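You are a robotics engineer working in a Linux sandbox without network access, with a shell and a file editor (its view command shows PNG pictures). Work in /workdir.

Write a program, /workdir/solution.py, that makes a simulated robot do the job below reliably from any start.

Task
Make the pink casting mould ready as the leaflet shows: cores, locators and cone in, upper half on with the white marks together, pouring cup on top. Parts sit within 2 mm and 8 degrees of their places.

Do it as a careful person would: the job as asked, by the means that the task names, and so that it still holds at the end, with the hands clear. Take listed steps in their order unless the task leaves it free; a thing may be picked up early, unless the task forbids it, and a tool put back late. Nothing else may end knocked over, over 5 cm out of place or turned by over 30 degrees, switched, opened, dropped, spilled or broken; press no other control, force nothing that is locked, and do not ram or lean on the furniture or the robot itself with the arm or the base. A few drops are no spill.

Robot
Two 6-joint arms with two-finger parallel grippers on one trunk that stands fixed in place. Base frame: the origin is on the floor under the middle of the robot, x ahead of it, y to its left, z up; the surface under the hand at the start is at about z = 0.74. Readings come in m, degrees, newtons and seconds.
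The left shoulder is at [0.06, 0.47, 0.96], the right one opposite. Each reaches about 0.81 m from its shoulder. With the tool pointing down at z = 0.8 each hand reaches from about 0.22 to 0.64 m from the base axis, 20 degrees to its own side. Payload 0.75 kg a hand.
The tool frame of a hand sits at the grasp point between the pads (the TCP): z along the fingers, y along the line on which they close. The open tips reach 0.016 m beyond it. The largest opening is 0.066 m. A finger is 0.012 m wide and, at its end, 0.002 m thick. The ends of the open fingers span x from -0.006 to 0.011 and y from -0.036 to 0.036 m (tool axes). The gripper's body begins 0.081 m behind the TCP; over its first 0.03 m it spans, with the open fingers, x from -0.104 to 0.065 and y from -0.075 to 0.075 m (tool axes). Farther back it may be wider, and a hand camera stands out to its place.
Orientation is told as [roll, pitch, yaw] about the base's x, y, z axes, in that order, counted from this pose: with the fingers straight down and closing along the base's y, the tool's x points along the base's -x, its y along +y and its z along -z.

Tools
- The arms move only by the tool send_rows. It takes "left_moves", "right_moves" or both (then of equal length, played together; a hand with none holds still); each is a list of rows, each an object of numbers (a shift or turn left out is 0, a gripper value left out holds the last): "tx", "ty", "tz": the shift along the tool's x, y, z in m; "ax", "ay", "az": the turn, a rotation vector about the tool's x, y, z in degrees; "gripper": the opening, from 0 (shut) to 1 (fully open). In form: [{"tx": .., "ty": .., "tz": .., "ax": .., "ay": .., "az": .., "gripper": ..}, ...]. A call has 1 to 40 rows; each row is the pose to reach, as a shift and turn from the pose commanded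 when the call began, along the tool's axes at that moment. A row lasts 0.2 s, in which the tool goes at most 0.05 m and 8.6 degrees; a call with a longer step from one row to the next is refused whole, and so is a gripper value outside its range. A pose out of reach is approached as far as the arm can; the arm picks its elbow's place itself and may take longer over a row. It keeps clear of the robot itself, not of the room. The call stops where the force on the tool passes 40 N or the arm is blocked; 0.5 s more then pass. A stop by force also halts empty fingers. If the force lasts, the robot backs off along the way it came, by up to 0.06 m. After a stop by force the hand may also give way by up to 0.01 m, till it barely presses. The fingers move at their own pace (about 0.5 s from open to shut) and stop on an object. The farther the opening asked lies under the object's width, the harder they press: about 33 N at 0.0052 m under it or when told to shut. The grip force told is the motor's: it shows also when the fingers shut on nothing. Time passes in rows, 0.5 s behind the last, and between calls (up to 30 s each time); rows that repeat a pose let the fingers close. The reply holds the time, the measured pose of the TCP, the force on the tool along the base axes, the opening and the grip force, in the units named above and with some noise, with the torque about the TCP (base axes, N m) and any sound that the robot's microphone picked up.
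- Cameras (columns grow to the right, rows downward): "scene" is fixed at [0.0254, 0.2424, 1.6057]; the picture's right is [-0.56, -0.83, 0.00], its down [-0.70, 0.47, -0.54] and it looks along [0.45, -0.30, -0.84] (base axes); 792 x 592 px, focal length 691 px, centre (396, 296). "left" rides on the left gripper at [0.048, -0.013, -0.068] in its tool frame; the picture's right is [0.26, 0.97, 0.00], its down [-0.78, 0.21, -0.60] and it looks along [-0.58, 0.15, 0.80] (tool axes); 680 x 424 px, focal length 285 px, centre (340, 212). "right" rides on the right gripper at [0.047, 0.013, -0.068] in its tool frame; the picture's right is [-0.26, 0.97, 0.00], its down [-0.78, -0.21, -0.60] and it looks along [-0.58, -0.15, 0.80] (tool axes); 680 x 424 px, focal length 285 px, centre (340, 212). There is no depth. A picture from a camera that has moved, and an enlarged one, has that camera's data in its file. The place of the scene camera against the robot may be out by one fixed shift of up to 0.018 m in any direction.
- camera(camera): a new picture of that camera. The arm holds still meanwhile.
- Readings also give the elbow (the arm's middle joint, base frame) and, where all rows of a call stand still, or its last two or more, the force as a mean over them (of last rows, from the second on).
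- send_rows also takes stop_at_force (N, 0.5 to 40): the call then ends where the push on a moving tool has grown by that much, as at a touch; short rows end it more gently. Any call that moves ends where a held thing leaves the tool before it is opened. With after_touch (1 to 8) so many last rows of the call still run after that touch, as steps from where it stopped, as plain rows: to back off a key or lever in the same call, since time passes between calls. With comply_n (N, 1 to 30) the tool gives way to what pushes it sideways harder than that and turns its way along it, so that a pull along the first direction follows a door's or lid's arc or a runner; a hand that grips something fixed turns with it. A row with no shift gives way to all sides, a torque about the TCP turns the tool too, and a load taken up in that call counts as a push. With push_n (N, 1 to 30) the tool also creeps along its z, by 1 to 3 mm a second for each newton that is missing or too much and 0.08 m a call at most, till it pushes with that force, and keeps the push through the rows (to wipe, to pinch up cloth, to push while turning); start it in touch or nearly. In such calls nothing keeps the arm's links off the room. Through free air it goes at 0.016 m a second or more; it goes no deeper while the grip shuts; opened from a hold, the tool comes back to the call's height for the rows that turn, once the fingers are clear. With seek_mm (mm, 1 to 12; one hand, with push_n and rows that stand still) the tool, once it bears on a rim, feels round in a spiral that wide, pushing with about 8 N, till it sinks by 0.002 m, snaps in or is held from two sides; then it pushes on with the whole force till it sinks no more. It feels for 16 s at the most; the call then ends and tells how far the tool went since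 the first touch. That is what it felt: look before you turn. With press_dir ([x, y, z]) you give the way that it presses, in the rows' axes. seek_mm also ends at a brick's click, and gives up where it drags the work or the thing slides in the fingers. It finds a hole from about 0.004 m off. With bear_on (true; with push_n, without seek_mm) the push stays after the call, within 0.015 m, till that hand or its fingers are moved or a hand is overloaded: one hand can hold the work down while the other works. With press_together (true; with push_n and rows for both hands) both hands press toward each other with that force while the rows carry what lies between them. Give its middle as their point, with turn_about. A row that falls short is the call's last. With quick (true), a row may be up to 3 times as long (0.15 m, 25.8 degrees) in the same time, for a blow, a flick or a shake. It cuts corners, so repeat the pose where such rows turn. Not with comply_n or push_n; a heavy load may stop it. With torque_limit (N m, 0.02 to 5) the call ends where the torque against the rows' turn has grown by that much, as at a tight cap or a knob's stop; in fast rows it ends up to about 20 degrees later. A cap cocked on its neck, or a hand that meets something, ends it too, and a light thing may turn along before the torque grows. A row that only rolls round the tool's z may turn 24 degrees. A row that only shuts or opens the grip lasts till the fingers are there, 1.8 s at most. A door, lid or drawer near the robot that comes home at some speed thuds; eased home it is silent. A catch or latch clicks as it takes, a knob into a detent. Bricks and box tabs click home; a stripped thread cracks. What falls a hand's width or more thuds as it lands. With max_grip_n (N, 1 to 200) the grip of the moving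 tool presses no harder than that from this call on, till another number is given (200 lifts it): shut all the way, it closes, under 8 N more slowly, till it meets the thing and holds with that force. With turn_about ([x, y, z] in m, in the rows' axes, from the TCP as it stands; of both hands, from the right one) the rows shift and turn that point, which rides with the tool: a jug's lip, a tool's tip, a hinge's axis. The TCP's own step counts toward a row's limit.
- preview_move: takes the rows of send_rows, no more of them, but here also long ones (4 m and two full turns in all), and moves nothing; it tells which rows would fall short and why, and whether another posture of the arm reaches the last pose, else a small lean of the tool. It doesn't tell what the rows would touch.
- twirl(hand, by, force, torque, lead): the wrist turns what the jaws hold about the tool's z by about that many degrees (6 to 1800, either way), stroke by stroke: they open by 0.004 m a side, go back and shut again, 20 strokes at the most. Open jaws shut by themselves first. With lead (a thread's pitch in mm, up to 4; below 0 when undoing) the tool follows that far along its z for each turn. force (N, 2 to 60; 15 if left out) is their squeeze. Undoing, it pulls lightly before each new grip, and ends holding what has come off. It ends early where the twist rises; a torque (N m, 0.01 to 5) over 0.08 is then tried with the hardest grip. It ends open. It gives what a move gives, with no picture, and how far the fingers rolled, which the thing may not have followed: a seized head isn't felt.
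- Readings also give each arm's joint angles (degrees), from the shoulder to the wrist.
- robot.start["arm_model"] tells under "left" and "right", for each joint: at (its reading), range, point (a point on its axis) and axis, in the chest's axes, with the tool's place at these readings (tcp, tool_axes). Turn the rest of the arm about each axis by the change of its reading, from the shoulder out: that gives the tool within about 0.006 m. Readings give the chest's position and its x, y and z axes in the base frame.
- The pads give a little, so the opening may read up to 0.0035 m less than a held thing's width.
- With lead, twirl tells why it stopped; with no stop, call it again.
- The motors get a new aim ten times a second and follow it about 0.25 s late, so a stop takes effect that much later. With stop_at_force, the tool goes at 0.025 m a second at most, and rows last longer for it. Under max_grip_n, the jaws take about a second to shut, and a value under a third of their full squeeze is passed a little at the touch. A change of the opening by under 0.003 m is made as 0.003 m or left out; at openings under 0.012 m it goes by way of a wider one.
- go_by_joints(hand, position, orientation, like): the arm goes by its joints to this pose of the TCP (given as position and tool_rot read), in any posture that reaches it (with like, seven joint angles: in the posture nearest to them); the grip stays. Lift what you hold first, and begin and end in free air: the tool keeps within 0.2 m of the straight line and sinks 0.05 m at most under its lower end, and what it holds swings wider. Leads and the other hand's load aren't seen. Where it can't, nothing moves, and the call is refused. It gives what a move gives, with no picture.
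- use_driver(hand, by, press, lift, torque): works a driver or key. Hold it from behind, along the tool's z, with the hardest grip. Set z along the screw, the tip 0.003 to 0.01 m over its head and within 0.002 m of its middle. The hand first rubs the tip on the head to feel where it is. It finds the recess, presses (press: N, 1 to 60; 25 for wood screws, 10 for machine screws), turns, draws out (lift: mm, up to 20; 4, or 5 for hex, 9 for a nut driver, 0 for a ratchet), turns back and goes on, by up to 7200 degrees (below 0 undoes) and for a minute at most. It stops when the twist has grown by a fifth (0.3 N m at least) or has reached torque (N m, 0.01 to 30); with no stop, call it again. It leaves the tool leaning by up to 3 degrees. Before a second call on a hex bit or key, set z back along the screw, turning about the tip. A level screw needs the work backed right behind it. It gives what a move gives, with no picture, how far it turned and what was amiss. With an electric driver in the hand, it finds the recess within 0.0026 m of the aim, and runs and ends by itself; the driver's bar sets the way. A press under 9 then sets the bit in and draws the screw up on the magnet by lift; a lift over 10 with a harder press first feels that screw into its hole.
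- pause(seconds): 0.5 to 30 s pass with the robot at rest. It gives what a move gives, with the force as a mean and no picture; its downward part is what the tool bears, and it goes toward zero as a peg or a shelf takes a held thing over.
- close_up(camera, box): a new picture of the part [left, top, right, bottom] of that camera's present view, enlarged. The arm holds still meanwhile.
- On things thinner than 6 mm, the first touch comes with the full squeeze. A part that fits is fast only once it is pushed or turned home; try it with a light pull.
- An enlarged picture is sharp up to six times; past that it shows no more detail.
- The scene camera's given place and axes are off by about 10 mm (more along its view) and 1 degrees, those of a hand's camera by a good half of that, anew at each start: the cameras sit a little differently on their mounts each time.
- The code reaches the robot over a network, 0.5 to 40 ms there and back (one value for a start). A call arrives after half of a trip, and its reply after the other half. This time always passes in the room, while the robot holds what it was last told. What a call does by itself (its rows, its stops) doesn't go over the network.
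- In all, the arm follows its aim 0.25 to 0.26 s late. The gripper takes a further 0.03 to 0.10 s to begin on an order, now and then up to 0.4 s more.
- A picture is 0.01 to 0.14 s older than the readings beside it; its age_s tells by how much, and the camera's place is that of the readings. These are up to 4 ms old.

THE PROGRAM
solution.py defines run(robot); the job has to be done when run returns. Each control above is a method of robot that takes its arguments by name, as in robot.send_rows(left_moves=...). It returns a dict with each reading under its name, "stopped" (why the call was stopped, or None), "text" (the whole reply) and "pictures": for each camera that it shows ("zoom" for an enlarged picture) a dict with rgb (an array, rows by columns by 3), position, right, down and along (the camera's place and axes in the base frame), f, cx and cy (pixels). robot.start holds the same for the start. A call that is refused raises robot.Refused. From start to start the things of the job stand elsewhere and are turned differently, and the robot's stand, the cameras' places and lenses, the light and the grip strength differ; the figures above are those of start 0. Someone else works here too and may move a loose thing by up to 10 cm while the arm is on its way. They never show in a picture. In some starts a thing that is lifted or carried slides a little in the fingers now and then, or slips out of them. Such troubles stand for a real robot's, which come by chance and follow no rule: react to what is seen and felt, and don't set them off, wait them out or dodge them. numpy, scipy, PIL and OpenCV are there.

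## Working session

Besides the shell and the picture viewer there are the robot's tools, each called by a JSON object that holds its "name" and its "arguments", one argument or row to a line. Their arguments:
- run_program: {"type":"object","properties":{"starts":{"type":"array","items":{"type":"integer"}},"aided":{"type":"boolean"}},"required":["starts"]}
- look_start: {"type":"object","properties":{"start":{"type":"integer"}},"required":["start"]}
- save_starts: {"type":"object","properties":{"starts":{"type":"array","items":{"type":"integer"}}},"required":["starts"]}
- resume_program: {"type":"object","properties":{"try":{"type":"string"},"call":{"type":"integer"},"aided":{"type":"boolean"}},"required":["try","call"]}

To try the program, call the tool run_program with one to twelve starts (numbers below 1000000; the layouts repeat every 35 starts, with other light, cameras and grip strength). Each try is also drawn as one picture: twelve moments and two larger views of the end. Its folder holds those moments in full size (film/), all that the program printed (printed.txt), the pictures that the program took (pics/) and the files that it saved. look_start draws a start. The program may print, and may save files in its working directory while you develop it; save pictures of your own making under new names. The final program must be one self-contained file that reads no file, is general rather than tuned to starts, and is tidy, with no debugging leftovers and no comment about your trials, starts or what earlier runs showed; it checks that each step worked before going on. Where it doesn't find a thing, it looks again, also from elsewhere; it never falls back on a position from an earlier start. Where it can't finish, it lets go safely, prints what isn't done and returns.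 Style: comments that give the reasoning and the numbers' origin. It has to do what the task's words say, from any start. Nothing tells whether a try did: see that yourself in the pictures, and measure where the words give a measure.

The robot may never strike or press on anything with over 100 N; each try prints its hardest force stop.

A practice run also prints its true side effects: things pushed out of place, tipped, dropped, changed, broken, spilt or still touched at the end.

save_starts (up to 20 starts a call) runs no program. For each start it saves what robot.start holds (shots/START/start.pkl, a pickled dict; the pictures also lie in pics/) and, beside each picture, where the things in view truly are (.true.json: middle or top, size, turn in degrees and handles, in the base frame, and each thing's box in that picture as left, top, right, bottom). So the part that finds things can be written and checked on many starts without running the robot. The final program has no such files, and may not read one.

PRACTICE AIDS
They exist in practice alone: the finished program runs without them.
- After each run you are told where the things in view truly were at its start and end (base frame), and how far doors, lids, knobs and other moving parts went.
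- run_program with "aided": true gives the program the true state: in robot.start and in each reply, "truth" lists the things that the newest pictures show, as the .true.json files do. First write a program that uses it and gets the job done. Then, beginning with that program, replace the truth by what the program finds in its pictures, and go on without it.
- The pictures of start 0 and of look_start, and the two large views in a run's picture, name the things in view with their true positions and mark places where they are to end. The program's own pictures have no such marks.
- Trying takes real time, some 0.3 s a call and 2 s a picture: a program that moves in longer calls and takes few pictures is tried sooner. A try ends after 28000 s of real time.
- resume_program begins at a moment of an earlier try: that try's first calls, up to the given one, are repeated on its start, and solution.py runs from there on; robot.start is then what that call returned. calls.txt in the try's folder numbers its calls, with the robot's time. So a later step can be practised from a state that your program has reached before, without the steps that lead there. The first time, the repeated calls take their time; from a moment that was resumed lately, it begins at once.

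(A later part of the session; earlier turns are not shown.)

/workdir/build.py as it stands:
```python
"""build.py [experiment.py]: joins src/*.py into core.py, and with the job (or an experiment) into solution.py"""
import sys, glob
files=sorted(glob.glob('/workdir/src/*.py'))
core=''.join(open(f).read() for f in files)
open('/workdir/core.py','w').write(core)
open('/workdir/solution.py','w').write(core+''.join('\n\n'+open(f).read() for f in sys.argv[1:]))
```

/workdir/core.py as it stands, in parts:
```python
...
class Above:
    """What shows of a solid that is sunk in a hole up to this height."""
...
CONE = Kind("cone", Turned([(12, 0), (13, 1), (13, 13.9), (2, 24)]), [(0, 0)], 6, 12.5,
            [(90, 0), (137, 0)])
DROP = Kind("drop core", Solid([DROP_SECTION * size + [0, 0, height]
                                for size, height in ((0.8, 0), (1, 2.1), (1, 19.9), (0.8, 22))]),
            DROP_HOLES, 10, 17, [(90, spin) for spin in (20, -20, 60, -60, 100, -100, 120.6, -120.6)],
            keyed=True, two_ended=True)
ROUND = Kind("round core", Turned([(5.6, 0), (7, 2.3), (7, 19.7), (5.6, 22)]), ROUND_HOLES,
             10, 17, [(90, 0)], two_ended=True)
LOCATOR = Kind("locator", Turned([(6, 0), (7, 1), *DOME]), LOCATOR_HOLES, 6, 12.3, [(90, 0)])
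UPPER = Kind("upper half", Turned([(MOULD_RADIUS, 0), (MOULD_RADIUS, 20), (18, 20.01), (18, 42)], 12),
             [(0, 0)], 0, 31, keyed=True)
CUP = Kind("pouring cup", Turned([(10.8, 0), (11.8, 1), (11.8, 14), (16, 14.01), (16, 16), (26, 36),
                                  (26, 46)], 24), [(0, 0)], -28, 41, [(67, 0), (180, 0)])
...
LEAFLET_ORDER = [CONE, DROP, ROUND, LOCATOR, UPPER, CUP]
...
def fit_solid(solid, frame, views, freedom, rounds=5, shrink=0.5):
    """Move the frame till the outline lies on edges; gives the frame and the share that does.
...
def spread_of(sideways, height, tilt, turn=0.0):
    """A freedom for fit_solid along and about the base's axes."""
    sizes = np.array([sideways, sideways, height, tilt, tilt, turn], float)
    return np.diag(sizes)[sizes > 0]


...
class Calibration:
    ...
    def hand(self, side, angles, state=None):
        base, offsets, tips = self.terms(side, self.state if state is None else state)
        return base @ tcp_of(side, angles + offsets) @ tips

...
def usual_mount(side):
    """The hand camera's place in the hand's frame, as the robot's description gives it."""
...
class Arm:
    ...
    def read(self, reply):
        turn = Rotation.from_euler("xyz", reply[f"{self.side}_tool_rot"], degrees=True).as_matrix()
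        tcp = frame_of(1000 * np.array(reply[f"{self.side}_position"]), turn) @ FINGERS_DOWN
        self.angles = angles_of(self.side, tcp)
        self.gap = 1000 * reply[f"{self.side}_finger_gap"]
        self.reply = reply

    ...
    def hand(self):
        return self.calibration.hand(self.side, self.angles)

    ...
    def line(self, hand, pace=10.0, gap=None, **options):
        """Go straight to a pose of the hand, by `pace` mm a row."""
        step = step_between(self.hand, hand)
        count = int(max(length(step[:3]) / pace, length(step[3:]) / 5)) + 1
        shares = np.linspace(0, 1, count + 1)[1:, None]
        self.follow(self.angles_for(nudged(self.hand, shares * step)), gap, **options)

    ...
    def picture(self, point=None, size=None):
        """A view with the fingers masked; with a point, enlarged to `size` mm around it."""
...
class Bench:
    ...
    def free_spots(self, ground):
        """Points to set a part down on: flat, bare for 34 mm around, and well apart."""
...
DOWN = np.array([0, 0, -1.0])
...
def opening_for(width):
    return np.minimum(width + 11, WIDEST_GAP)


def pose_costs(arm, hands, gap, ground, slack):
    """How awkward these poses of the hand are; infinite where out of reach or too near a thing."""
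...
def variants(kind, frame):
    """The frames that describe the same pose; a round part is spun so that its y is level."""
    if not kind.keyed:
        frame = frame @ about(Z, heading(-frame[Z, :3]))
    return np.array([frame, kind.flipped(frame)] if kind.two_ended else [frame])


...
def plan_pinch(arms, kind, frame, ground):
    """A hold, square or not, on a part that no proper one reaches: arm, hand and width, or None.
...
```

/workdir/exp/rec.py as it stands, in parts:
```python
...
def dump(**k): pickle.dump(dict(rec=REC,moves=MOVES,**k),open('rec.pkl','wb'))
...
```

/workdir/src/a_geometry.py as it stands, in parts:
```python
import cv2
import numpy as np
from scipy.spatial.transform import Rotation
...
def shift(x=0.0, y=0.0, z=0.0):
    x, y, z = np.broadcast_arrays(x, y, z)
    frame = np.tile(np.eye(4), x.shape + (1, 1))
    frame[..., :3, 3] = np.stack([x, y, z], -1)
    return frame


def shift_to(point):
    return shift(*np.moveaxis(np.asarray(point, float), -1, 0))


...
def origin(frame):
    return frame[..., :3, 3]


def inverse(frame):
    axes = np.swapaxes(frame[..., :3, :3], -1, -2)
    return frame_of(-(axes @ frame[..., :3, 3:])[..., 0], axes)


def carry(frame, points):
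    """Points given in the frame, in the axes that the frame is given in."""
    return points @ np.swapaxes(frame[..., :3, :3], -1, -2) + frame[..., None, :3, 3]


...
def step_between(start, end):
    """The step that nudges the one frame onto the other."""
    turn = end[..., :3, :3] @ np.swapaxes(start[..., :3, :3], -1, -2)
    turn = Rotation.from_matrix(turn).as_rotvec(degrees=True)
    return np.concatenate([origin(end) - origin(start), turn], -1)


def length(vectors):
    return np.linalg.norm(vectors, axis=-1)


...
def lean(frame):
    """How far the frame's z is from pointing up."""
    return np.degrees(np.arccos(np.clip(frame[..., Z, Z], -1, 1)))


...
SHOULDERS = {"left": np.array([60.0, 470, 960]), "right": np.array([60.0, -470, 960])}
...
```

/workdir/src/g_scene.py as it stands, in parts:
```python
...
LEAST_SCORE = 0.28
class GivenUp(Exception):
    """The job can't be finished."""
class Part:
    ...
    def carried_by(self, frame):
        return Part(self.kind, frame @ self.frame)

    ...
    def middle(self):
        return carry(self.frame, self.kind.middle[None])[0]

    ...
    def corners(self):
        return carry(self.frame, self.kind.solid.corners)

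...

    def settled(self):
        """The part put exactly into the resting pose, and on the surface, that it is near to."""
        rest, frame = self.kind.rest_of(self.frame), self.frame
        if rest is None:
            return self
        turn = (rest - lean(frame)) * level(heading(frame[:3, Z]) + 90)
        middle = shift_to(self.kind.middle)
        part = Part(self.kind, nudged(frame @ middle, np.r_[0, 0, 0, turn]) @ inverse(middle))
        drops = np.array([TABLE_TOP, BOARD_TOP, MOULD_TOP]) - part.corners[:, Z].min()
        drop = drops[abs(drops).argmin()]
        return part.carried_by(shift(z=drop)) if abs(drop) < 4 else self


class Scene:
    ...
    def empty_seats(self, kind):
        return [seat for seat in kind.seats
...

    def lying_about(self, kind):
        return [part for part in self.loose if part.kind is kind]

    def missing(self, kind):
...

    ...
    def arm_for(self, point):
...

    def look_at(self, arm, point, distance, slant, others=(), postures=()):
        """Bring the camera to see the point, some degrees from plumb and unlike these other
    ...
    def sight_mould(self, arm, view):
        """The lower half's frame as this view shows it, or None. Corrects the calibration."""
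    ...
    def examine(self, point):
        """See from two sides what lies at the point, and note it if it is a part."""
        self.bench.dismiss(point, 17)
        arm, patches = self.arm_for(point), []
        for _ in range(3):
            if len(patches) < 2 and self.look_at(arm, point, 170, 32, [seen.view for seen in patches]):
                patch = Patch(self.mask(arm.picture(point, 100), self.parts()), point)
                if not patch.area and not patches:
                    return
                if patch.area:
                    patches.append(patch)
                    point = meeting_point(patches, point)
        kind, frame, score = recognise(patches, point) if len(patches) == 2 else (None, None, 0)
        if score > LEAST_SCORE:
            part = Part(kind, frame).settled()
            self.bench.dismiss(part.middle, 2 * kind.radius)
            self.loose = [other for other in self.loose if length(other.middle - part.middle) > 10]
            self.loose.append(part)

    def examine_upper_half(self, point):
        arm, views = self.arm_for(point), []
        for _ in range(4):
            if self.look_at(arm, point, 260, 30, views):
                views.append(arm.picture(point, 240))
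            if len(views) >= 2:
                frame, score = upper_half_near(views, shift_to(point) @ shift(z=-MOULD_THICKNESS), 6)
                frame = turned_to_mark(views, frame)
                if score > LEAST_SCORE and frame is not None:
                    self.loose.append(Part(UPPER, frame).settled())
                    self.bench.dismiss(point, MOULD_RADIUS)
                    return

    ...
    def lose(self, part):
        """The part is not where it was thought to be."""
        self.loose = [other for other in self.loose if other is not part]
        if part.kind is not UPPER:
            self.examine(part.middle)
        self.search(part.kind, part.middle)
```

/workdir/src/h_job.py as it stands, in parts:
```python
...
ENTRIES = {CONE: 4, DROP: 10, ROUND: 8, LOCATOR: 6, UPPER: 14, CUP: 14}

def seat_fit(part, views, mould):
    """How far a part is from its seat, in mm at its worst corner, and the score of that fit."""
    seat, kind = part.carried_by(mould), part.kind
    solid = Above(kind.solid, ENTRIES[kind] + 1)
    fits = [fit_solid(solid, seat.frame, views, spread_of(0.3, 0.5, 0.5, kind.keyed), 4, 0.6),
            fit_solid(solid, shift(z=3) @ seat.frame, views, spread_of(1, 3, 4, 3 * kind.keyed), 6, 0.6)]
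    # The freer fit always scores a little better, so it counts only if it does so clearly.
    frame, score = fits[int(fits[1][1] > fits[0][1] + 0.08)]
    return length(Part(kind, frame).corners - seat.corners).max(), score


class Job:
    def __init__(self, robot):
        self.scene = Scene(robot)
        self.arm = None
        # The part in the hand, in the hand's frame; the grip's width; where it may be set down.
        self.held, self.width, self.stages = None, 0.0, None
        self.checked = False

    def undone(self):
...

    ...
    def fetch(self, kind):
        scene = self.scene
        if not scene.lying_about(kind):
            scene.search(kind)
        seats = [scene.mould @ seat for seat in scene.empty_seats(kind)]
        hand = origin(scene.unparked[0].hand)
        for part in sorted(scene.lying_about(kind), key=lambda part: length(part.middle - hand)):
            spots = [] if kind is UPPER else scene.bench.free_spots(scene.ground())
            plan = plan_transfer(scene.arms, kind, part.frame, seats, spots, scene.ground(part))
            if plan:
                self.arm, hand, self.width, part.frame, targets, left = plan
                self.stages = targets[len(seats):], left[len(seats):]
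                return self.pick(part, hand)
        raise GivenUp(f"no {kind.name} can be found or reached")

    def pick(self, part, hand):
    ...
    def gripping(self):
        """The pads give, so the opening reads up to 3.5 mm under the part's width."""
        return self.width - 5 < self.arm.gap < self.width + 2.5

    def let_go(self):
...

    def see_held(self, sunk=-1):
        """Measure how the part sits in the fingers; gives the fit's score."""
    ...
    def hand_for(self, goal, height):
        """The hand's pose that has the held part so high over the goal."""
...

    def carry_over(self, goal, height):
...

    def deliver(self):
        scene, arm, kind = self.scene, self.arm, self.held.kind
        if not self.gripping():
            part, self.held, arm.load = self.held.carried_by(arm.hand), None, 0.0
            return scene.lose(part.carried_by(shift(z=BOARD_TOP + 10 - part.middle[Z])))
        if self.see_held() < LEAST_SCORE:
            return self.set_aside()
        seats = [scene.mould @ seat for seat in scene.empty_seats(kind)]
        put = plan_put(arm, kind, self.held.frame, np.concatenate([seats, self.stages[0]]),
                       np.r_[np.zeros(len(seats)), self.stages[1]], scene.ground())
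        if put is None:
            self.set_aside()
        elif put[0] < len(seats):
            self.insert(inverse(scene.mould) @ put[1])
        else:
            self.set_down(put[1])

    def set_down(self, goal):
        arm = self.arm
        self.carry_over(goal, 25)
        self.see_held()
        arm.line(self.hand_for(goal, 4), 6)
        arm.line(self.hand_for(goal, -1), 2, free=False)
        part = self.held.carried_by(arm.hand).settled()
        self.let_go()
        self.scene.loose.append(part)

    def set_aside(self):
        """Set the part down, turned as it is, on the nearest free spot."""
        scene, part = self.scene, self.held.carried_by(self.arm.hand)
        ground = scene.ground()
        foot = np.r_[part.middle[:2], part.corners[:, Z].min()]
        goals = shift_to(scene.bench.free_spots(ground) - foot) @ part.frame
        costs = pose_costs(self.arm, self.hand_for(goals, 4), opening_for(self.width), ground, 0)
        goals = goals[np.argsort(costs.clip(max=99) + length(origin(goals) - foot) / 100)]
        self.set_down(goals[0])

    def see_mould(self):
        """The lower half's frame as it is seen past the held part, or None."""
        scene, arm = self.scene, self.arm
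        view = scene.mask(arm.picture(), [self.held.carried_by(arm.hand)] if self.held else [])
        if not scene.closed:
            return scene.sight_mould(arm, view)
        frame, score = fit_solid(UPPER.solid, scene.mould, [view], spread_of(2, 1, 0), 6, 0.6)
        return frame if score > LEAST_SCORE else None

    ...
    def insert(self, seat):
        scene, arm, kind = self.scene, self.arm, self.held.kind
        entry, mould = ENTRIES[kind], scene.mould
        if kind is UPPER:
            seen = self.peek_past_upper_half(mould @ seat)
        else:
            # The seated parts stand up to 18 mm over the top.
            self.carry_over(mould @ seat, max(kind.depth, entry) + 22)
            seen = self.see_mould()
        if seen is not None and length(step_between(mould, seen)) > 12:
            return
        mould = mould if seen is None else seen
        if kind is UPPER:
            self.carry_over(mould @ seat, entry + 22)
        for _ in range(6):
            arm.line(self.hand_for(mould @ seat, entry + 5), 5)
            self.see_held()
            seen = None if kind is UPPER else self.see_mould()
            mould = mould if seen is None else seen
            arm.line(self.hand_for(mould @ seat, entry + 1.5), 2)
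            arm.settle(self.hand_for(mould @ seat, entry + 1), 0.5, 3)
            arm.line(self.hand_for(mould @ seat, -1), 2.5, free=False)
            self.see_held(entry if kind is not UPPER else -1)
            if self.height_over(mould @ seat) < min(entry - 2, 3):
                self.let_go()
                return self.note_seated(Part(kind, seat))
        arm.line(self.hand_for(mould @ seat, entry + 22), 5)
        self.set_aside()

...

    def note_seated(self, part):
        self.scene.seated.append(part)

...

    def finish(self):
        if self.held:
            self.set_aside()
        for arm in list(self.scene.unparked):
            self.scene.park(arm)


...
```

```bash
cd /workdir; python - <<'EOF'
def sub(path, old, new):
    s=open(path).read(); assert s.count(old)==1,(path,old,s.count(old)); open(path,'w').write(s.replace(old,new))
sub('src/g_scene.py','''    def settled(self):''','''    def misfit(self, frame):
        """How far its foot, its top or its pointed side lies from where that frame has them."""
        kind = self.kind
        points = np.array([[0, 0, 0], [0, 0, kind.height], [-kind.radius * kind.keyed, 0, 0]])
        return length(carry(variants(kind, self.frame), points) - carry(frame, points)).max(1).min()

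    def settled(self):''')
sub('src/g_scene.py','''            self.loose = [other for other in self.loose if length(other.middle - part.middle) > 10]
            self.loose.append(part)
''','''            self.note(part)

    def note(self, part):
        self.loose = [other for other in self.loose if length(other.middle - part.middle) > 10]
        for seat in self.empty_seats(part.kind):
            if part.misfit(self.mould @ seat) < 2:
                return self.seated.append(Part(part.kind, seat))
        self.loose.append(part)
''')
sub('src/g_scene.py','''                    self.loose.append(Part(UPPER, frame).settled())
''','''                    self.note(Part(UPPER, frame).settled())
''')
sub('src/g_scene.py','''        if part.kind is not UPPER:
            self.examine(part.middle)
''','''        self.seated = [other for other in self.seated if other is not part]
        if part.kind is not UPPER:
            self.examine(part.middle)
''')
s=open('src/h_job.py').read()
a=s.index('def seat_fit'); b=s.index('class Job:')
s=s[:a]+'''def is_seated(part, views):
    """Whether these views, given in the lower half's frame, show the part in its seat."""
    kind, seat = part.kind, part.frame
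    solid = Above(kind.solid, ENTRIES[kind] + 1)
    home = fit_solid(solid, seat, views, spread_of(0.3, 0.4, 0.5, kind.keyed), 4, 0.6)
    free = fit_solid(solid, shift(z=3) @ seat, views, spread_of(1, 3, 4, 3 * kind.keyed), 6, 0.6)
    # The freer fit always scores a little better, so it counts only if it does so clearly.
    frame, score = free if free[1] > home[1] + 0.1 else home
    return score > LEAST_SCORE and part.misfit(frame) < 2


'''+s[b:]
open('src/h_job.py','w').write(s)
sub('src/h_job.py','''        for part in sorted(scene.lying_about(kind), key=lambda part: length(part.middle - hand)):
''','''        parts = sorted(scene.lying_about(kind), key=lambda part: length(part.middle - hand))
        for part in parts:
''')
sub('src/h_job.py','''        raise GivenUp(f"no {kind''','''        for part in parts if kind is not UPPER else []:
            plan = plan_pinch(scene.arms, kind, part.frame, scene.ground(part))
            if plan:
                (self.arm, hand, self.width), self.stages = plan, None
                return self.pick(part, hand)
        raise GivenUp(f"no {kind''')
sub('src/h_job.py','''        """The pads give, so the opening reads up to 3.5 mm under the part's width."""
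        return self.width - 5 < self.arm.gap < self.width + 2.5''','''        """The thinnest part is 13 mm across, and the pads give by up to 3.5 mm."""
        return 7 < self.arm.gap < self.width + 3''')
sub('src/h_job.py','''        if self.see_held() < LEAST_SCORE:
''','''        if self.stages is None or self.see_held() < LEAST_SCORE:
''')
s=open('src/h_job.py').read()
a=s.index('    def set_down('); b=s.index('    def see_mould(')
s=s[:a]+'''    def set_down(self, goal):
        """Gives the part as it should now stand."""
        arm = self.arm
        self.carry_over(goal, 25)
        if self.stages is not None:
            self.see_held()
        arm.line(self.hand_for(goal, 4), 6)
        arm.line(self.hand_for(goal, -1), 2, free=False)
        part = self.held.carried_by(arm.hand).settled()
        self.let_go()
        return part

    def set_aside(self):
        """Set the part down, turned as it is, on a free spot within easy reach."""
        part, ground = self.held.carried_by(self.arm.hand), self.scene.ground()
        foot = np.r_[part.middle[:2], part.corners[:, Z].min()]
        spots = self.scene.bench.free_spots(ground)
        goals = shift_to(spots - foot) @ part.frame
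        costs = pose_costs(self.arm, self.hand_for(goals, 2), opening_for(self.width), ground, 0)
        # Within 480 mm of a shoulder the hand can lean any way.
        far = np.min([length(spots - shoulder) for shoulder in SHOULDERS.values()], 0) - 480
        costs = costs.clip(max=99) + (far.clip(0) / 60)**2 + length(spots - foot) / 300
        return self.set_down(goals[costs.argmin()])

'''+s[b:]
a=s.index('    def note_seated('); b=s.index('    def finish(')
s=s[:a]+'''    def check_seat(self, part):
        """Look at the part that has just been let go in its seat."""
        scene, view = self.scene, self.arm.picture()
        scene.seated.append(part)
        if part.kind not in (UPPER, CUP):
            mould = scene.sight_mould(self.arm, view)
            if mould is not None:
                view.place = inverse(mould) @ view.place
                if not is_seated(part, [view]):
                    scene.seated.remove(part)
                    scene.lose(part.carried_by(mould))

    def check_open_mould(self):
        """Look at all parts from two sides before the upper half hides them."""
        scene, views, seen = self.scene, [], []
        arm = scene.arm_for(origin(scene.mould))
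        for _ in range(4):
            if len(views) < 2 and scene.look_at(arm, origin(scene.mould), 250, 35, seen):
                view = arm.picture(origin(scene.mould), 200)
                mould = scene.sight_mould(arm, view)
                if mould is not None:
                    seen.append(copy.copy(view))
                    view.place = inverse(mould) @ view.place
                    views.append(view)
        amiss = [part for part in scene.seated if not is_seated(part, views)]
        scene.seated = [part for part in scene.seated if part not in amiss]
        for part in amiss:
            scene.lose(part.carried_by(scene.mould))
        self.checked = self.undone()[0] is UPPER

'''+s[b:]
s=s.replace('return self.note_seated(Part(kind, seat))','return self.check_seat(Part(kind, seat))')
s=s.replace('''LEAST_SCORE:
            return self.set_aside()''','''LEAST_SCORE:
            return scene.lose(self.set_aside())''').replace('''        if put is None:
            self.set_aside()''','''        if put is None:
            scene.lose(self.set_aside())''').replace('''            self.set_down(put[1])''','''            scene.loose.append(self.set_down(put[1]))''').replace('''entry + 22), 5)
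        self.set_aside()''','''entry + 22), 5)
        scene.lose(self.set_aside())''')
open('src/h_job.py','w').write(s)
sub('src/g_scene.py','''        self.seated = [other for other in self.seated if other is not part]
''','')
sub('src/a_geometry.py','import cv2\n','import copy\n\nimport cv2\n')
EOF
cat > exp/dbg.py <<'EOF'
import pickle, time, traceback, functools
np.set_printoptions(precision=1,suppress=True,linewidth=200)
REC=[]; MOVES=[]; G=dict(n=0,truth=[],off=np.zeros(3)); LOG=open('log.txt','w',buffering=1)
KN={'drop core':DROP,'round core':ROUND,'domed locator':LOCATOR,'spreader cone':CONE,'upper mould half':UPPER,'pouring cup':CUP}
def log(*a): print('%4d'%G['n'],*a,file=LOG)
def say(*a): log(*a); print(G['n'],*a)
class Spy:
    def __init__(s,r): s.r=r; s.start=r.start; s.Refused=r.Refused
    def __getattr__(s,n):
        f=getattr(s.r,n)
        def g(**k):
            try: r=f(**k)
            except s.r.Refused as e: say('REFUSED',n,e); raise
            G['n']+=1
            if r.get('stopped'): say('STOPPED',n,r['stopped'])
            extra=[l for l in r.get('text','').split('\n') if n in('send_rows','go_by_joints') and not l.startswith(('clock','left_','right_','chest','left joints allow','right joints allow'))]
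            if extra: log('TEXT',extra)
            if 'truth' in r and r.get('pictures'): G['truth']=r['truth']
            return r
        return g
def wrap(owner,name):
    def deco(f):
        old=getattr(owner,name) if owner else globals()[name]
        def new(*a,**k): return f(old,*a,**k)
        setattr(owner,name,new) if owner else globals().__setitem__(name,new)
    return deco
def true_of(part):
    T=[t for t in G['truth'] if KN.get(t['name']) is part.kind]
    for t in G['truth']:
        if t['name']=='lower mould half' and 'offset' not in G and G['job'].scene.bench.board is not None: G['offset']=origin(G['job'].scene.mould)-np.array(t['centre'])*1000-[0,0,10]
    if not T: return ''
    t=min(T,key=lambda t:length(np.array(t['centre'])*1000-part.middle))
    return 'TRUE %s t%s'%(np.array(t['centre'])*1000+G.get('offset',0)-part.middle,t['tilt'])
def desc(p): return '%s %s lean %.0f'%(p.kind.name,p.middle.round(),lean(p.frame))
@wrap(Arm,'picture')
def _(old,s,*a):
    v=old(s,*a); n=G['n']; cv2.imwrite(f'x_{n}.jpg',v.rgb[...,::-1],[cv2.IMWRITE_JPEG_QUALITY,95,cv2.IMWRITE_JPEG_SAMPLING_FACTOR,cv2.IMWRITE_JPEG_SAMPLING_FACTOR_444])
    REC.append(dict(name=n,f=v.focal,cx=v.middle[0]+.5,cy=v.middle[1]+.5,place=v.place,hand=s.hand,gap=s.gap,side=s.side,angles=s.angles,truth=G['truth'],fits=[],mould=s.calibration.mould())); v.rec=REC[-1]; return v
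@wrap(Arm,'follow')
def _(old,s,path,*a,**k):
    b=s.angles; old(s,path,*a,**k); MOVES.append(dict(n=G['n'],side=s.side,before=b,goal=path[-1],aim=s.aim,got=s.angles,way=s.way,load=s.load,force=s.reply[s.side+'_wrist_force'],free=k.get('free',True)))
@wrap(Arm,'restate_aim')
def _(old,s): (say if G['n']>2 else log)('restate',s.side,s.aim-s.angles); old(s)
@wrap(Arm,'find_mount')
def _(old,s): r=old(s); log('mount',s.side,'%.2f'%r[0],step_between(usual_mount(s.side),r[1])); return r
@wrap(Calibration,'learn')
def _(old,s,side,angles,m,sp):
    e=step_between(s.mould(),m); r=old(s,side,angles,m,sp); (log if r else say)('  learn',side,e,r); return r
@wrap(Scene,'sight_mould')
def _(old,s,a,v):
    r=old(s,a,v); v.rec['seen']=r if r is None else inverse(v.place)@r
    if r is None: log('  mould not seen')
    return r
@wrap(Scene,'survey')
def _(old,s,p,*a):
    (say if s.bench.board is not None else log)('survey',len(p),a); old(s,p,*a); m={k.name:s.missing(k) for k in LEAFLET_ORDER if s.missing(k)}; (say if m else log)('missing',m)
    if 'scene' not in G: G['scene']=1; pickle.dump((s.calibration.state,s.bench.fixed.astype(np.float16),np.packbits(s.bench.bare),s.bench.board,[(p.kind.name,p.frame) for p in s.loose]),open('scene.pkl','wb'))
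@wrap(Scene,'examine')
def _(old,s,p): log('examine',p); old(s,p)
@wrap(None,'recognise')
def _(old,P,p):
    r=old(P,p); log('  recognise',r[0] and desc(Part(*r[:2])),'%.2f'%r[2],r[0] and true_of(Part(*r[:2])))
    for q in P:
        if r[0]: q.view.rec['fits'].append((r[0].name,inverse(q.view.place)@r[1]))
    return r
@wrap(None,'fit_solid')
def _(old,solid,frame,views,*a):
    r=old(solid,frame,views,*a); G.setdefault('fits',[]).append((r,frame,views)); del G['fits'][:-3]; return r
def note_fit(kind,frame,view): view.rec['fits'].append((kind.name,inverse(view.place)@frame))
@wrap(Scene,'confirm')
def _(old,s,a,p):
    r=old(s,a,p); (f,sc),_,V=G['fits'][-1]; note_fit(p.kind,f,V[0]); (log if r else say)('  confirm',p.kind.name,'%.2f'%sc,r is not None,step_between(p.frame,f),true_of(Part(p.kind,f))); return r
@wrap(Scene,'lose')
def _(old,s,p): say('LOSE',desc(p)); old(s,p)
@wrap(Job,'pick')
def _(old,s,p,h):
    log('PICK',desc(p),s.arm.side,'tilt %.0f'%(180-lean(h)),'camdown' if h[2,0]<0 else 'camup','roll %.0f'%np.degrees(np.arcsin(h[2,1])),'width %.1f'%s.width,'PINCH' if s.stages is None else ''); old(s,p,h); log('  gap',s.arm.gap)
@wrap(Job,'see_held')
def _(old,s,*a):
    b=s.held; r=old(s,*a); m=shift_to(b.kind.middle); note_fit(b.kind,s.arm.hand@s.held.frame,G['fits'][-1][2][0])
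    log('  held %.2f %.2f'%(G['fits'][-2][0][1],G['fits'][-1][0][1]),step_between(b.frame@m,s.held.frame@m),'gap %.1f'%s.arm.gap); return r
@wrap(Job,'set_down')
def _(old,s,g): log('SET DOWN',desc(Part(s.held.kind,g)),'tilt %.0f'%(180-lean(s.hand_for(g,0)))); r=old(s,g); log('  at',step_between(g,r.frame)); return r
@wrap(Job,'set_aside')
def _(old,s): say('ASIDE',s.held.kind.name); return old(s)
@wrap(Job,'insert')
def _(old,s,seat):
    h=s.hand_for(s.scene.mould@seat,0); log('INSERT',s.held.kind.name,origin(seat),'tilt %.0f'%(180-lean(h)),'camdown' if h[2,0]<0 else 'camup'); G['tries']=0; k=s.held.kind; old(s,seat); G.setdefault('all',[]).append(k.name[0]+str(G['tries']))
@wrap(Job,'height_over')
def _(old,s,g): G['tries']+=1; log('  down',step_between(g,s.arm.hand@s.held.frame),s.arm.reply[s.arm.side+'_wrist_force']); return old(s,g)
@wrap(Arm,'settle')
def _(old,s,h,*a): e=step_between(h,s.hand); n=G['n']; old(s,h,*a); log('  settle',e[:3],'->',step_between(h,s.hand),G['n']-n)
@wrap(None,'is_seated')
def _(old,p,V):
    r=old(p,V); (a,_,_),(b,_,_)=G['fits'][-2:]
    for v in V: note_fit(p.kind,a[0],v)
    (log if r else say)('  seated',p.kind.name,r,'%.2f %.2f'%(a[1],b[1]),'%.1f %.1f'%(p.misfit(a[0]),p.misfit(b[0])),true_of(p.carried_by(G['job'].scene.mould))); return r
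@wrap(Job,'__init__')
def _(old,s,r): G['job']=s; old(s,r)
@wrap(None,'run')
def _(old,robot):
    t=time.time(); c=time.process_time()
    try: old(Spy(robot))
    except Exception: say(traceback.format_exc())
    pickle.dump(dict(rec=REC,moves=MOVES),open('rec.pkl','wb'))
    say('END %.0fs cpu %.0fs pics %d'%(time.time()-t,time.process_time()-c,len(REC)),*G.get('all',[]))
EOF
python build.py exp/dbg.py; python -c "import solution"; rm -f log.txt; rm -rf runs/00[3-8]*
```

```text
(no output)
```

{"name": "run_program", "arguments": {
  "starts": [3,2],
  "aided": true
}}

```text
start 3: the program ran to its end; ended at 3167 s after 2245 calls; force stops 0; side effects: none; picture: runs/012_start3/film.png
truly, at the start (base frame, m): lower mould half middle [0.41, 0.027, 0.762], turned -90.0 degrees; drop core middle [0.332, 0.162, 0.763], turned -80.0 degrees; drop core middle [0.551, 0.195, 0.751], turned -134.0 degrees; drop core middle [0.3, 0.233, 0.763], turned 149.0 degrees; drop core middle [0.272, 0.061, 0.751], turned -101.0 degrees; round core middle [0.539, 0.033, 0.751], turned 124.0 degrees; round core middle [0.417, 0.327, 0.763], turned 98.0 degrees; round core middle [0.51, 0.253, 0.763], turned -97.0 degrees; round core middle [0.434, 0.162, 0.763], turned -90.0 degrees; domed locator middle [0.472, 0.217, 0.762], turned 143.0 degrees; domed locator middle [0.382, 0.162, 0.762], turned -90.0 degrees; domed locator middle [0.509, -0.089, 0.762], turned 100.0 degrees; spreader cone middle [0.543, -0.005, 0.752], turned 173.0 degrees; upper mould half middle [0.378, -0.193, 0.773], turned 9.0 degrees; pouring cup middle [0.304, 0.316, 0.775], turned -111.0 degrees; mould board middle [0.41, 0.027, 0.753], turned -90.0 degrees
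truly, at the end (base frame, m): lower mould half middle [0.411, 0.028, 0.762], turned -91.0 degrees; drop core middle [0.376, -0.006, 0.773], turned -46.0 degrees; drop core middle [0.446, -0.007, 0.773], turned 44.0 degrees; drop core middle [0.446, 0.063, 0.773], turned 135.0 degrees; drop core middle [0.376, 0.064, 0.773], turned -135.0 degrees; round core middle [0.41, -0.028, 0.773], turned 103.0 degrees; round core middle [0.467, 0.028, 0.773], turned -4.0 degrees; round core middle [0.355, 0.029, 0.773], turned -155.0 degrees; round core middle [0.412, 0.084, 0.773], turned -104.0 degrees; domed locator middle [0.483, 0.001, 0.776], turned -124.0 degrees; domed locator middle [0.438, 0.1, 0.776], turned -82.0 degrees; domed locator middle [0.339, 0.003, 0.776], turned 111.0 degrees; spreader cone middle [0.411, 0.028, 0.778], turned 44.0 degrees; upper mould half middle [0.379, -0.193, 0.773], turned 9.0 degrees; pouring cup middle [0.305, 0.317, 0.775], turned -111.0 degrees; folded work t-shirt middle [0.422, 0.541, 0.769], turned -89.0 degrees
773.] lean 0
1476 survey 4 ()
1497 LOSE upper half [ 381. -192.  773.] lean 0
1497 survey 4 ()
1518 LOSE upper half [ 381. -192.  773.] lean 0
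1518 survey 4 ()
1540 LOSE upper half [ 381. -192.  773.] lean 0
1540 survey 4 ()
1563 LOSE upper half [ 381. -192.  773.] lean 0
1563 survey 4 ()
1585 LOSE upper half [ 380. -192.  773.] lean 0
1585 survey 4 ()
1606 LOSE upper half [ 381. -192.  773.] lean 0
1606 survey 4 ()
1629 LOSE upper half [ 380. -192.  773.] lean 0
1629 survey 4 ()
1649 LOSE upper half [ 381. -192.  773.] lean 0
1649 survey 4 ()
1671 LOSE upper half [ 381. -192.  773.] lean 0
1671 survey 4 ()
1693 LOSE upper half [ 381. -192.  773.] lean 0
1693 survey 4 ()
1713 LOSE upper half [ 381. -191.  773.] lean 0
1713 survey 4 ()
1733 LOSE upper half [ 381. -192.  773.] lean 0
1733 survey 4 ()
1754 LOSE upper half [ 380. -192.  773.] lean 0
1754 survey 4 ()
1776 LOSE upper half [ 381. -192.  773.] lean 0
1776 survey 4 ()
1796 LOSE upper half [ 381. -191.  773.] lean 0
1796 survey 4 ()
1818 LOSE upper half [ 381. -192.  773.] lean 0
1818 survey 4 ()
1839 LOSE upper half [ 380. -192.  773.] lean 0
1839 survey 4 ()
1861 LOSE upper half [ 380. -192.  773.] lean 0
1861 survey 4 ()
1882 LOSE upper half [ 381. -193.  773.] lean 0
1882 survey 4 ()
1905 LOSE upper half [ 380. -192.  773.] lean 0
1905 survey 4 ()
1926 LOSE upper half [ 380. -193.  773.] lean 0
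1926 survey 4 ()
1948 LOSE upper half [ 380. -192.  773.] lean 0
1948 survey 4 ()
1970 LOSE upper half [ 380. -193.  773.] lean 0
1970 survey 4 ()
1993 LOSE upper half [ 380. -193.  773.] lean 0
1993 survey 4 ()
2015 LOSE upper half [ 380. -193.  773.] lean 0
2015 survey 4 ()
2037 LOSE upper half [ 380. -193.  773.] lean 0
2037 survey 4 ()
2057 LOSE upper half [ 380. -193.  773.] lean 0
2057 survey 4 ()
2077 LOSE upper half [ 380. -193.  773.] lean 0
2077 survey 4 ()
2099 LOSE upper half [ 380. -193.  773.] lean 0
2099 survey 4 ()
2121 LOSE upper half [ 380. -193.  773.] lean 0
2121 survey 4 ()
2143 LOSE upper half [ 379. -193.  773.] lean 0
2143 survey 4 ()
2165 LOSE upper half [ 379. -193.  773.] lean 0
2165 survey 4 ()
2187 LOSE upper half [ 379. -193.  773.] lean 0
2187 survey 4 ()
2209 LOSE upper half [ 379. -193.  773.] lean 0
2209 survey 4 ()
2231 LOSE upper half [ 380. -193.  773.] lean 0
2231 survey 4 ()
Giving up: too many tries have failed.
Not done: 1 x upper half
Not done: 1 x pouring cup
2245 END 4923s cpu 101s pics 731 c2 d1 d1 d1 d2 r2 r1 r4 r1 l2 l1 l1 l1 l2 l1 l1 l2 l2 l1 l1 l1 l1 l3 l1

start 2: the program ran to its end; ended at 725 s after 418 calls; force stops 1, the hardest at 40 N; side effects: none; picture: runs/012_start2/film.png
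truly, at the start (base frame, m): lower mould half middle [0.41, -0.073, 0.762], turned -90.0 degrees; drop core middle [0.331, 0.075, 0.763], turned -133.0 degrees; drop core middle [0.267, -0.084, 0.749], turned -89.0 degrees; drop core middle [0.41, 0.125, 0.763], turned -25.0 degrees; drop core middle [0.265, 0.035, 0.749], turned -92.0 degrees; round core middle [0.454, 0.104, 0.763], turned -131.0 degrees; round core middle [0.526, 0.202, 0.763], turned -110.0 degrees; round core middle [0.293, 0.184, 0.763], turned -124.0 degrees; round core middle [0.454, 0.054, 0.763], turned 50.0 degrees; domed locator middle [0.281, 0.128, 0.75], turned -147.0 degrees; domed locator middle [0.382, 0.062, 0.762], turned -90.0 degrees; domed locator middle [0.523, -0.104, 0.762], turned -52.0 degrees; spreader cone middle [0.545, 0.062, 0.757], turned -93.0 degrees; upper mould half middle [0.41, -0.298, 0.773], turned -55.0 degrees; pouring cup middle [0.453, 0.19, 0.775], turned 114.0 degrees; mould board middle [0.41, -0.073, 0.753], turned -90.0 degrees
truly, at the end (base frame, m): lower mould half middle [0.477, -0.052, 0.762], turned -93.0 degrees; drop core middle [0.514, -0.019, 0.773], turned 133.0 degrees; drop core middle [0.325, -0.059, 0.747], turned -91.0 degrees; drop core middle [0.444, -0.015, 0.773], turned -139.0 degrees; drop core middle [0.325, 0.125, 0.745], turned 84.0 degrees; round core middle [0.504, 0.118, 0.763], turned -129.0 degrees; round core middle [0.574, 0.217, 0.763], turned -109.0 degrees; round core middle [0.342, 0.194, 0.763], turned -123.0 degrees; round core middle [0.505, 0.068, 0.763], turned 51.0 degrees; domed locator middle [0.281, 0.128, 0.75], turned -147.0 degrees; domed locator middle [0.433, 0.074, 0.762], turned -89.0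 degrees; domed locator middle [0.578, -0.089, 0.762], turned -50.0 degrees; spreader cone middle [0.477, -0.052, 0.778], turned -129.0 degrees; upper mould half middle [0.469, -0.285, 0.773], turned -54.0 degrees; pouring cup middle [0.502, 0.204, 0.775], turned 115.0 degrees; folded work t-shirt middle [0.422, 0.441, 0.769], turned -89.0 degrees
183   confirm drop core 0.04 False [3.7 4.1 0.5 0.  0.  9.9] TRUE [-45.7 -37.4   1.2] t90
183 LOSE drop core [268. -87. 746.] lean 90
185 survey 4 ()
209 STOPPED send_rows stopped in row 5 (right hand): the force on the tool passed its limit at 40 N (the readings are from after the stop); the commanded pose is now the measured one
210 restate right [-0.1 -1.8  0.8 -2.4  0.4  1.9]
212 ASIDE drop core
220 LOSE drop core [398. 179. 804.] lean 6
225 survey 4 ()
287   confirm drop core 0.06 False [ 5.2 -1.9  2.   0.  -0.  -8.5] TRUE [-33.8 -34.7  -2. ] t0
287 LOSE drop core [411. 121. 763.] lean 0
291 survey 4 ()
336   confirm drop core 0.11 False [  7.3  -2.7   3.6  -0.    0.  -38.7] TRUE [-63.9  -7.9 -21.6] t90
336 LOSE drop core [330.  75. 763.] lean 0
340 survey 4 ()
355   confirm drop core 0.08 False [-4.4  6.6  0.4 -0.  -0.  -5.2] TRUE [12.  24.4 -1.5] t90
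355 LOSE drop core [266.  32. 746.] lean 90
357 survey 4 ()
394   confirm drop core 0.13 False [ 5.4  0.1 -1.  -0.  -0.  -1. ] TRUE [ -8.9  -2.3 -10.1] t90
394 LOSE drop core [329. -60. 758.] lean 90
407 ASIDE drop core
413 LOSE drop core [329. 122. 758.] lean 90
Giving up: no drop core can be found or reached.
Not done: 2 x drop core
Not done: 4 x round core
Not done: 3 x locator
Not done: 1 x upper half
Not done: 1 x pouring cup
418 END 1013s cpu 64s pics 144 c4 d0 d2 d1
```

```bash
cd /workdir; cut -c1-210 runs/012_start2/log.txt | head -190
```

```text
   0 restate right [0. 0. 0. 0. 0. 0.]
   1 restate left [0. 0. 0. 0. 0. 0.]
   3 mount right 0.94 [ 1.4 -2.9  6.8 -0.3 -0.2  0.2]
   4 mount left 0.95 [-6.   3.8  8.   0.5 -0.9  0.9]
   7   learn right [ 0.   0.  -0.7 -0.6 -0.2 -0. ] True
   9   learn right [-0.8  0.1 -0.1  0.1  0.3  0.1] True
  12   learn right [ 0.3  1.2 -0.3  0.   0.  -0.3] True
  15   learn right [-0.   0.  -0.4 -0.   0.1 -0.1] True
  17   learn right [-0.1 -0.  -0.  -0.2  0.1 -0. ] True
  21   learn right [ 0.5 -0.2  0.1  0.  -0.1 -0.1] True
  26   learn left [  3.4  11.5 -10.9   4.1  -2.   -0.3] True
  29   learn left [ 1.8 -0.1 -0.5 -0.1 -0.3  0.1] True
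  32   learn left [-0.8  0.9 -0.7  0.   0.1 -0.1] True
  34   learn left [-0.3  0.4 -0.5 -0.2 -0.2  0.1] True
  37   learn left [ 0.2 -0.1  0.3 -0.   0.1  0. ] True
  37 survey 12 ()
  57   learn right [-0.4  0.1  0.   0.   0.1 -0. ] True
  59   learn right [-0.3  0.  -0.1  0.  -0.   0.1] True
  69 examine [ 524. -106.  762.]
  73   recognise locator [ 524. -106.  762.] lean 1 0.89 TRUE [-0.3 -0.3 -0.1] t0
  73 examine [544.  58. 762.]
  78   recognise cone [546.  58. 757.] lean 36 0.66 TRUE [-0.6  0.9  0.1] t35
  78 examine [466. 180. 762.]
  82   recognise pouring cup [455. 188. 776.] lean 0 0.72 TRUE [-1.6 -0.8 -0.6] t0
  82 examine [412. 122. 762.]
  87   recognise drop core [411. 121. 763.] lean 2 0.60 TRUE [-0.6  1.4 -0.3] t0
  87 examine [456.  98. 762.]
  91   recognise round core [456. 101. 763.] lean 1 0.72 TRUE [-1.3  0.1 -0.1] t0
  91 examine [384.  60. 762.]
  96   recognise locator [384.  60. 762.] lean 2 0.83 TRUE [-0.9 -0.2  0. ] t0
  96 examine [332.  74. 762.]
 101   recognise drop core [330.  75. 763.] lean 1 0.74 TRUE [ 1.4 -2.7  0.4] t0
 101 examine [286. 126. 762.]
 106   recognise locator [282. 126. 749.] lean 4 0.73 TRUE [-0.9 -0.9  0.6] t0
 106 examine [268.  42. 762.]
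 111   recognise drop core [266.  32. 746.] lean 89 0.61 TRUE [-0.4 -0.   3.3] t90
 111 examine [292. 180. 762.]
 116   recognise round core [295. 182. 763.] lean 0 0.77 TRUE [-1.5 -0.5  0.2] t0
 116 examine [456.  46. 762.]
 120   recognise round core [455.  51. 763.] lean 1 0.58 TRUE [-0.8  0.2 -0.3] t0
 120 examine [272. -88. 762.]
 126   recognise drop core [268. -87. 746.] lean 90 0.75 TRUE [-0.8  0.8  2.8] t90
 126 examine [528. 198. 762.]
 133   recognise round core [529. 199. 763.] lean 1 0.61 TRUE [-2.   0.3 -0.1] t0
 133 missing {}
 133 PICK cone [546.  58. 757.] lean 36 left tilt 16 camdown roll -6 width 26.0 
 135   confirm cone 0.78 True [ 0.3 -0.3  0.7  0.2 -0.4 -0.1] TRUE [-0.8  1.2 -0.6] t35
 139   settle [-1.5 -0.8 -1.3] -> [-0.7 -2.4  0.8 -0.2 -0.1 -0.4] 2
 141   gap 24.7
 142   held 0.45 0.84 [-0.3  0.1 -0.3  2.6  0.5 -3.1] gap 24.7
 142 INSERT cone [ 0.  0. -6.] tilt 51 camdown
 144   learn left [ 0.1 -0.5 -0.4 -0.1  0.  -0.1] True
 146   held 0.76 0.77 [ 0.  -0.  -0.1 -0.  -0.  -0. ] gap 24.7
 147   learn left [ 0.4  0.  -0.  -0.1 -0.1  0.1] True
 149   settle [ 0.3 -0.2  1.1] -> [ 0.2 -0.1 -0.2 -0.  -0.1 -0.1] 1
 151   held 0.70 0.72 [ 0.2 -0.2 -0.4 -0.   0.  -0. ] gap 24.7
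 151   down [ 0.1 -1.   4.9 -0.3 -0.1  0.1] [-5.4, 10.2, 8.2]
 153   held 0.80 0.80 [-0.2  0.2  0.6  0.   0.   0. ] gap 24.7
 154   learn left [ 0.1  0.5  0.1 -0.   0.   0.1] True
 155   settle [-0.2 -0.3  0.3] -> [-0.2 -0.3  0.3  0.  -0.2 -0.1] 0
 157   held 0.69 0.71 [ 0.2 -0.2 -0.6 -0.  -0.  -0. ] gap 24.7
 157   down [-0.  -0.8  4.8 -0.5 -0.2  0. ] [-7.1, 10.8, 8.1]
 159   held 0.79 0.80 [-0.3  0.2  0.6  0.   0.   0. ] gap 24.7
 160   learn left [ 0.6 -0.3 -0.1 -0.1 -0.  -0. ] True
 164   settle [0.3 0.  1.1] -> [-0.1  0.   0.1  0.3  0.3 -0.1] 3
 166   held 0.72 0.74 [ 0.1 -0.1 -0.2 -0.   0.  -0. ] gap 24.7
 166   down [ 0.8 -0.6  5.2 -0.3 -0.2  0. ] [-3.0, 4.2, 7.2]
 168   held 0.79 0.79 [ 0.   0.1  0.2 -0.   0.   0. ] gap 24.7
 169   learn left [-0.   0.6  0.2 -0.1 -0.1  0.1] True
 173   settle [ 0.6 -0.5  1.5] -> [-0.3  0.4 -0.6  0.   0.3  0.2] 3
 175   held 0.73 0.77 [ 0.1 -0.1 -0.3  0.  -0.   0. ] gap 24.7
 175   down [-0.3  0.2  0.7 -0.1  0.1  0.2] [-3.9, 8.0, 4.3]
 179   learn left [-0.1  0.  -0.3  0.   0.1  0.2] True
 179   seated cone True 0.90 0.90 0.6 0.8 TRUE [-0.3  1.   0. ] t0
 179 PICK drop core [268. -87. 746.] lean 90 right tilt 3 camdown roll 3 width 12.8 
 183   confirm drop core 0.04 False [3.7 4.1 0.5 0.  0.  9.9] TRUE [-45.7 -37.4   1.2] t90
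 183 LOSE drop core [268. -87. 746.] lean 90
 183 examine [268.4 -87.4 746.2]
 185 survey 4 ()
 187   learn right [ 0.1  0.6  0.  -0.1 -0.   0.2] True
 189   learn right [-0.3 -0.1  0.2 -0.2 -0.   0.1] True
 191   learn right [ 0.2  0.4 -0.1  0.1 -0.1  0.1] True
 193 examine [ 218. -132.  762.]
 198   recognise drop core [ 213. -135.  746.] lean 90 0.70 TRUE [-1.1  0.4  2.8] t90
 198 missing {}
 198   gap 66.0
 198 PICK drop core [ 213. -135.  746.] lean 90 right tilt 40 camdown roll -1 width 12.8 
 200   confirm drop core 0.65 True [ 0.5 -0.6  0.3  0.   0.   0.7] TRUE [-1.6  0.9  2.6] t90
 202   settle [-0.9 -0.6 -0. ] -> [-0.9 -0.6 -0.  -0.1  0.2 -0.2] 0
 204   gap 11.4
 205   held 0.70 0.72 [ 0.1  0.2 -0.1 -0.6  0.   0.5] gap 11.4
 205 SET DOWN drop core [360. 110. 763.] lean 0 tilt 50
 208   held 0.24 0.45 [ -5.4  -1.2   1.7  -1.9 -24.5   2.3] gap 11.4
 209 STOPPED send_rows stopped in row 5 (right hand): the force on the tool passed its limit at 40 N (the readings are from after the stop); the commanded pose is now the measured one
 209 TEXT ['stops so far: 1, the hardest at 40 N', 'stopped in row 5 (right hand): the force on the tool passed its limit at 40 N (the readings are from after the stop); the commanded pose is now the measured o
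 210 TEXT ['stops so far: 1, the hardest at 40 N']
 210 restate right [-0.1 -1.8  0.8 -2.4  0.4  1.9]
 211 TEXT ['stops so far: 1, the hardest at 40 N']
 212   held 0.42 0.36 [ 0.4 -0.  -0.7  0.8  0.  -0.2] gap 11.4
 212 ASIDE drop core
 212 SET DOWN drop core [390. 170. 764.] lean 10 tilt 65
 213 TEXT ['stops so far: 1, the hardest at 40 N']
 214   held 0.39 0.44 [ 1.   0.1 -2.   1.8  0.  -0.5] gap 11.4
 215 TEXT ['stops so far: 1, the hardest at 40 N']
 216 TEXT ['stops so far: 1, the hardest at 40 N']
 217 TEXT ['stops so far: 1, the hardest at 40 N']
 218 TEXT ['stops so far: 1, the hardest at 40 N']
 219 TEXT ['stops so far: 1, the hardest at 40 N']
 220 TEXT ['stops so far: 1, the hardest at 40 N']
 220   at [ 8.   9.6 39.8  3.  -2.1 -0.2]
 220 LOSE drop core [398. 179. 804.] lean 6
 220 examine [397.6 179.  803.6]
 221 TEXT ['stops so far: 1, the hardest at 40 N']
 222 TEXT ['stops so far: 1, the hardest at 40 N']
 223 TEXT ['stops so far: 1, the hardest at 40 N']
 224 TEXT ['stops so far: 1, the hardest at 40 N']
 225 survey 4 ()
 226 TEXT ['stops so far: 1, the hardest at 40 N']
 228 TEXT ['stops so far: 1, the hardest at 40 N']
 230 TEXT ['stops so far: 1, the hardest at 40 N']
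 232 TEXT ['stops so far: 1, the hardest at 40 N']
 233 examine [482. -68. 762.]
 234 TEXT ['stops so far: 1, the hardest at 40 N']
 235 TEXT ['stops so far: 1, the hardest at 40 N']
 237 TEXT ['stops so far: 1, the hardest at 40 N']
 238   recognise cone [479. -54. 778.] lean 1 0.62 TRUE [-0.9  0.5  0.4] t0
 238 examine [462. 134. 762.]
 239 TEXT ['stops so far: 1, the hardest at 40 N']
 240 TEXT ['stops so far: 1, the hardest at 40 N']
 241 TEXT ['stops so far: 1, the hardest at 40 N']
 243 TEXT ['stops so far: 1, the hardest at 40 N']
 244 TEXT ['stops so far: 1, the hardest at 40 N']
 245   recognise drop core [461. 134. 764.] lean 1 0.63 TRUE [-0.2  1.8 -0.7] t0
 245 missing {}
 245 PICK drop core [461. 134. 763.] lean 0 left tilt 10 camdown roll 0 width 12.6 
 246 TEXT ['stops so far: 1, the hardest at 40 N']
 247 TEXT ['stops so far: 1, the hardest at 40 N']
 248   confirm drop core 0.57 True [ 0.2 -0.   0.5 -0.  -0.   1.2] TRUE [-0.4  1.8 -0.5] t0
 249 TEXT ['stops so far: 1, the hardest at 40 N']
 250 TEXT ['stops so far: 1, the hardest at 40 N']
 251 TEXT ['stops so far: 1, the hardest at 40 N']
 251   settle [-0.5  0.  -2.5] -> [ 0.2  0.2 -1.4  0.1  0.1  0. ] 1
 252 TEXT ['stops so far: 1, the hardest at 40 N']
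 253 TEXT ['stops so far: 1, the hardest at 40 N']
 253   gap 11.4
 254   held 0.68 0.73 [ 0.2 -0.1  0.4  0.   0.   0.3] gap 11.4
 254 INSERT drop core [ 36.8 -36.8 -10. ] tilt 10 camdown
 255 TEXT ['stops so far: 1, the hardest at 40 N']
 256 TEXT ['stops so far: 1, the hardest at 40 N']
 257   learn left [ 0.   0.   0.3  0.  -0.2  0. ] True
 258   held 0.73 0.71 [ 0.2 -0.  -0.3 -0.3 -0.  -1.4] gap 11.4
 258 INSERT drop core [ 36.8 -36.8 -10. ] tilt 10 camdown
 259 TEXT ['stops so far: 1, the hardest at 40 N']
 260   learn left [ 0.1 -0.3 -0.   0.2  0.  -0.2] True
 261 TEXT ['stops so far: 1, the hardest at 40 N']
 262   held 0.75 0.76 [ 0.2 -0.  -0.3  0.1  0.   0.4] gap 11.4
 263   learn left [ 0.1  0.3 -0.  -0.   0.   0.1] True
 264 TEXT ['stops so far: 1, the hardest at 40 N']
 265 TEXT ['stops so far: 1, the hardest at 40 N']
 266 TEXT ['stops so far: 1, the hardest at 40 N']
 267 TEXT ['stops so far: 1, the hardest at 40 N']
 267   settle [-0.3  0.4 -2.2] -> [ 0.7 -1.1  1.4 -0.2 -0.2  0. ] 3
 268 TEXT ['stops so far: 1, the hardest at 40 N']
 269   held 0.76 0.79 [-0.1  0.1  0.2  0.3  0.   1.9] gap 11.4
 269   down [ 1.3 -1.   8.6 -0.4 -0.4 -1.8] [-3.6, 5.8, 13.2]
 270 TEXT ['stops so far: 1, the hardest at 40 N']
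 271   held 0.76 0.78 [ 0.1 -0.1 -0.2 -0.2 -0.  -1. ] gap 11.4
 272   learn left [ 0.1 -0.2 -0.1 -0.   0.  -0. ] True
 273 TEXT ['stops so far: 1, the hardest at 40 N']
 274 TEXT ['stops so far: 1, the hardest at 40 N']
 275 TEXT ['stops so far: 1, the hardest at 40 N']
 276 TEXT ['stops so far: 1, the hardest at 40 N']
 276   settle [ 0.6 -1.2  1.4] -> [-1.4  0.9 -1.4 -0.1  0.3 -0.2] 3
 277 TEXT ['stops so far: 1, the hardest at 40 N']
 278   held 0.75 0.75 [-0.1  0.1  0.3  0.1  0.   0.6] gap 11.4
 278   down [ 0.1  0.1  0.5 -0.1  0.1 -0.6] [-4.0, 6.9, 5.2]
 279 TEXT ['stops so far: 1, the hardest at 40 N']
 280 TEXT ['stops so far: 1, the hardest at 40 N']
 281 TEXT ['stops so far: 1, the hardest at 40 N']
 282   learn left [ 0.1 -0.1  0.   0.  -0.  -0. ] True
 282   seated drop core True 0.70 0.70 0.6 0.7 TRUE [ 1.2 -2.1  0. ] t0
 282 PICK drop core [411. 121. 763.] lean 0 right tilt 35 camdown roll 0 width 12.6 
 283 TEXT ['stops so far: 1, the hardest at 40 N']
 284 TEXT ['stops so far: 1, the hardest at 40 N']
 285 TEXT ['stops so far: 1, the hardest at 40 N']
 286 TEXT ['stops so far: 1, the hardest at 40 N']
 287   confirm drop core 0.06 False [ 5.2 -1.9  2.   0.  -0.  -8.5] TRUE [-33.8 -34.7  -2. ] t0
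 287 LOSE drop core [411. 121. 763.] lean 0
 287 examine [411.2 121.  763. ]
 288 TEXT ['stops so far: 1, the hardest at 40 N']
```

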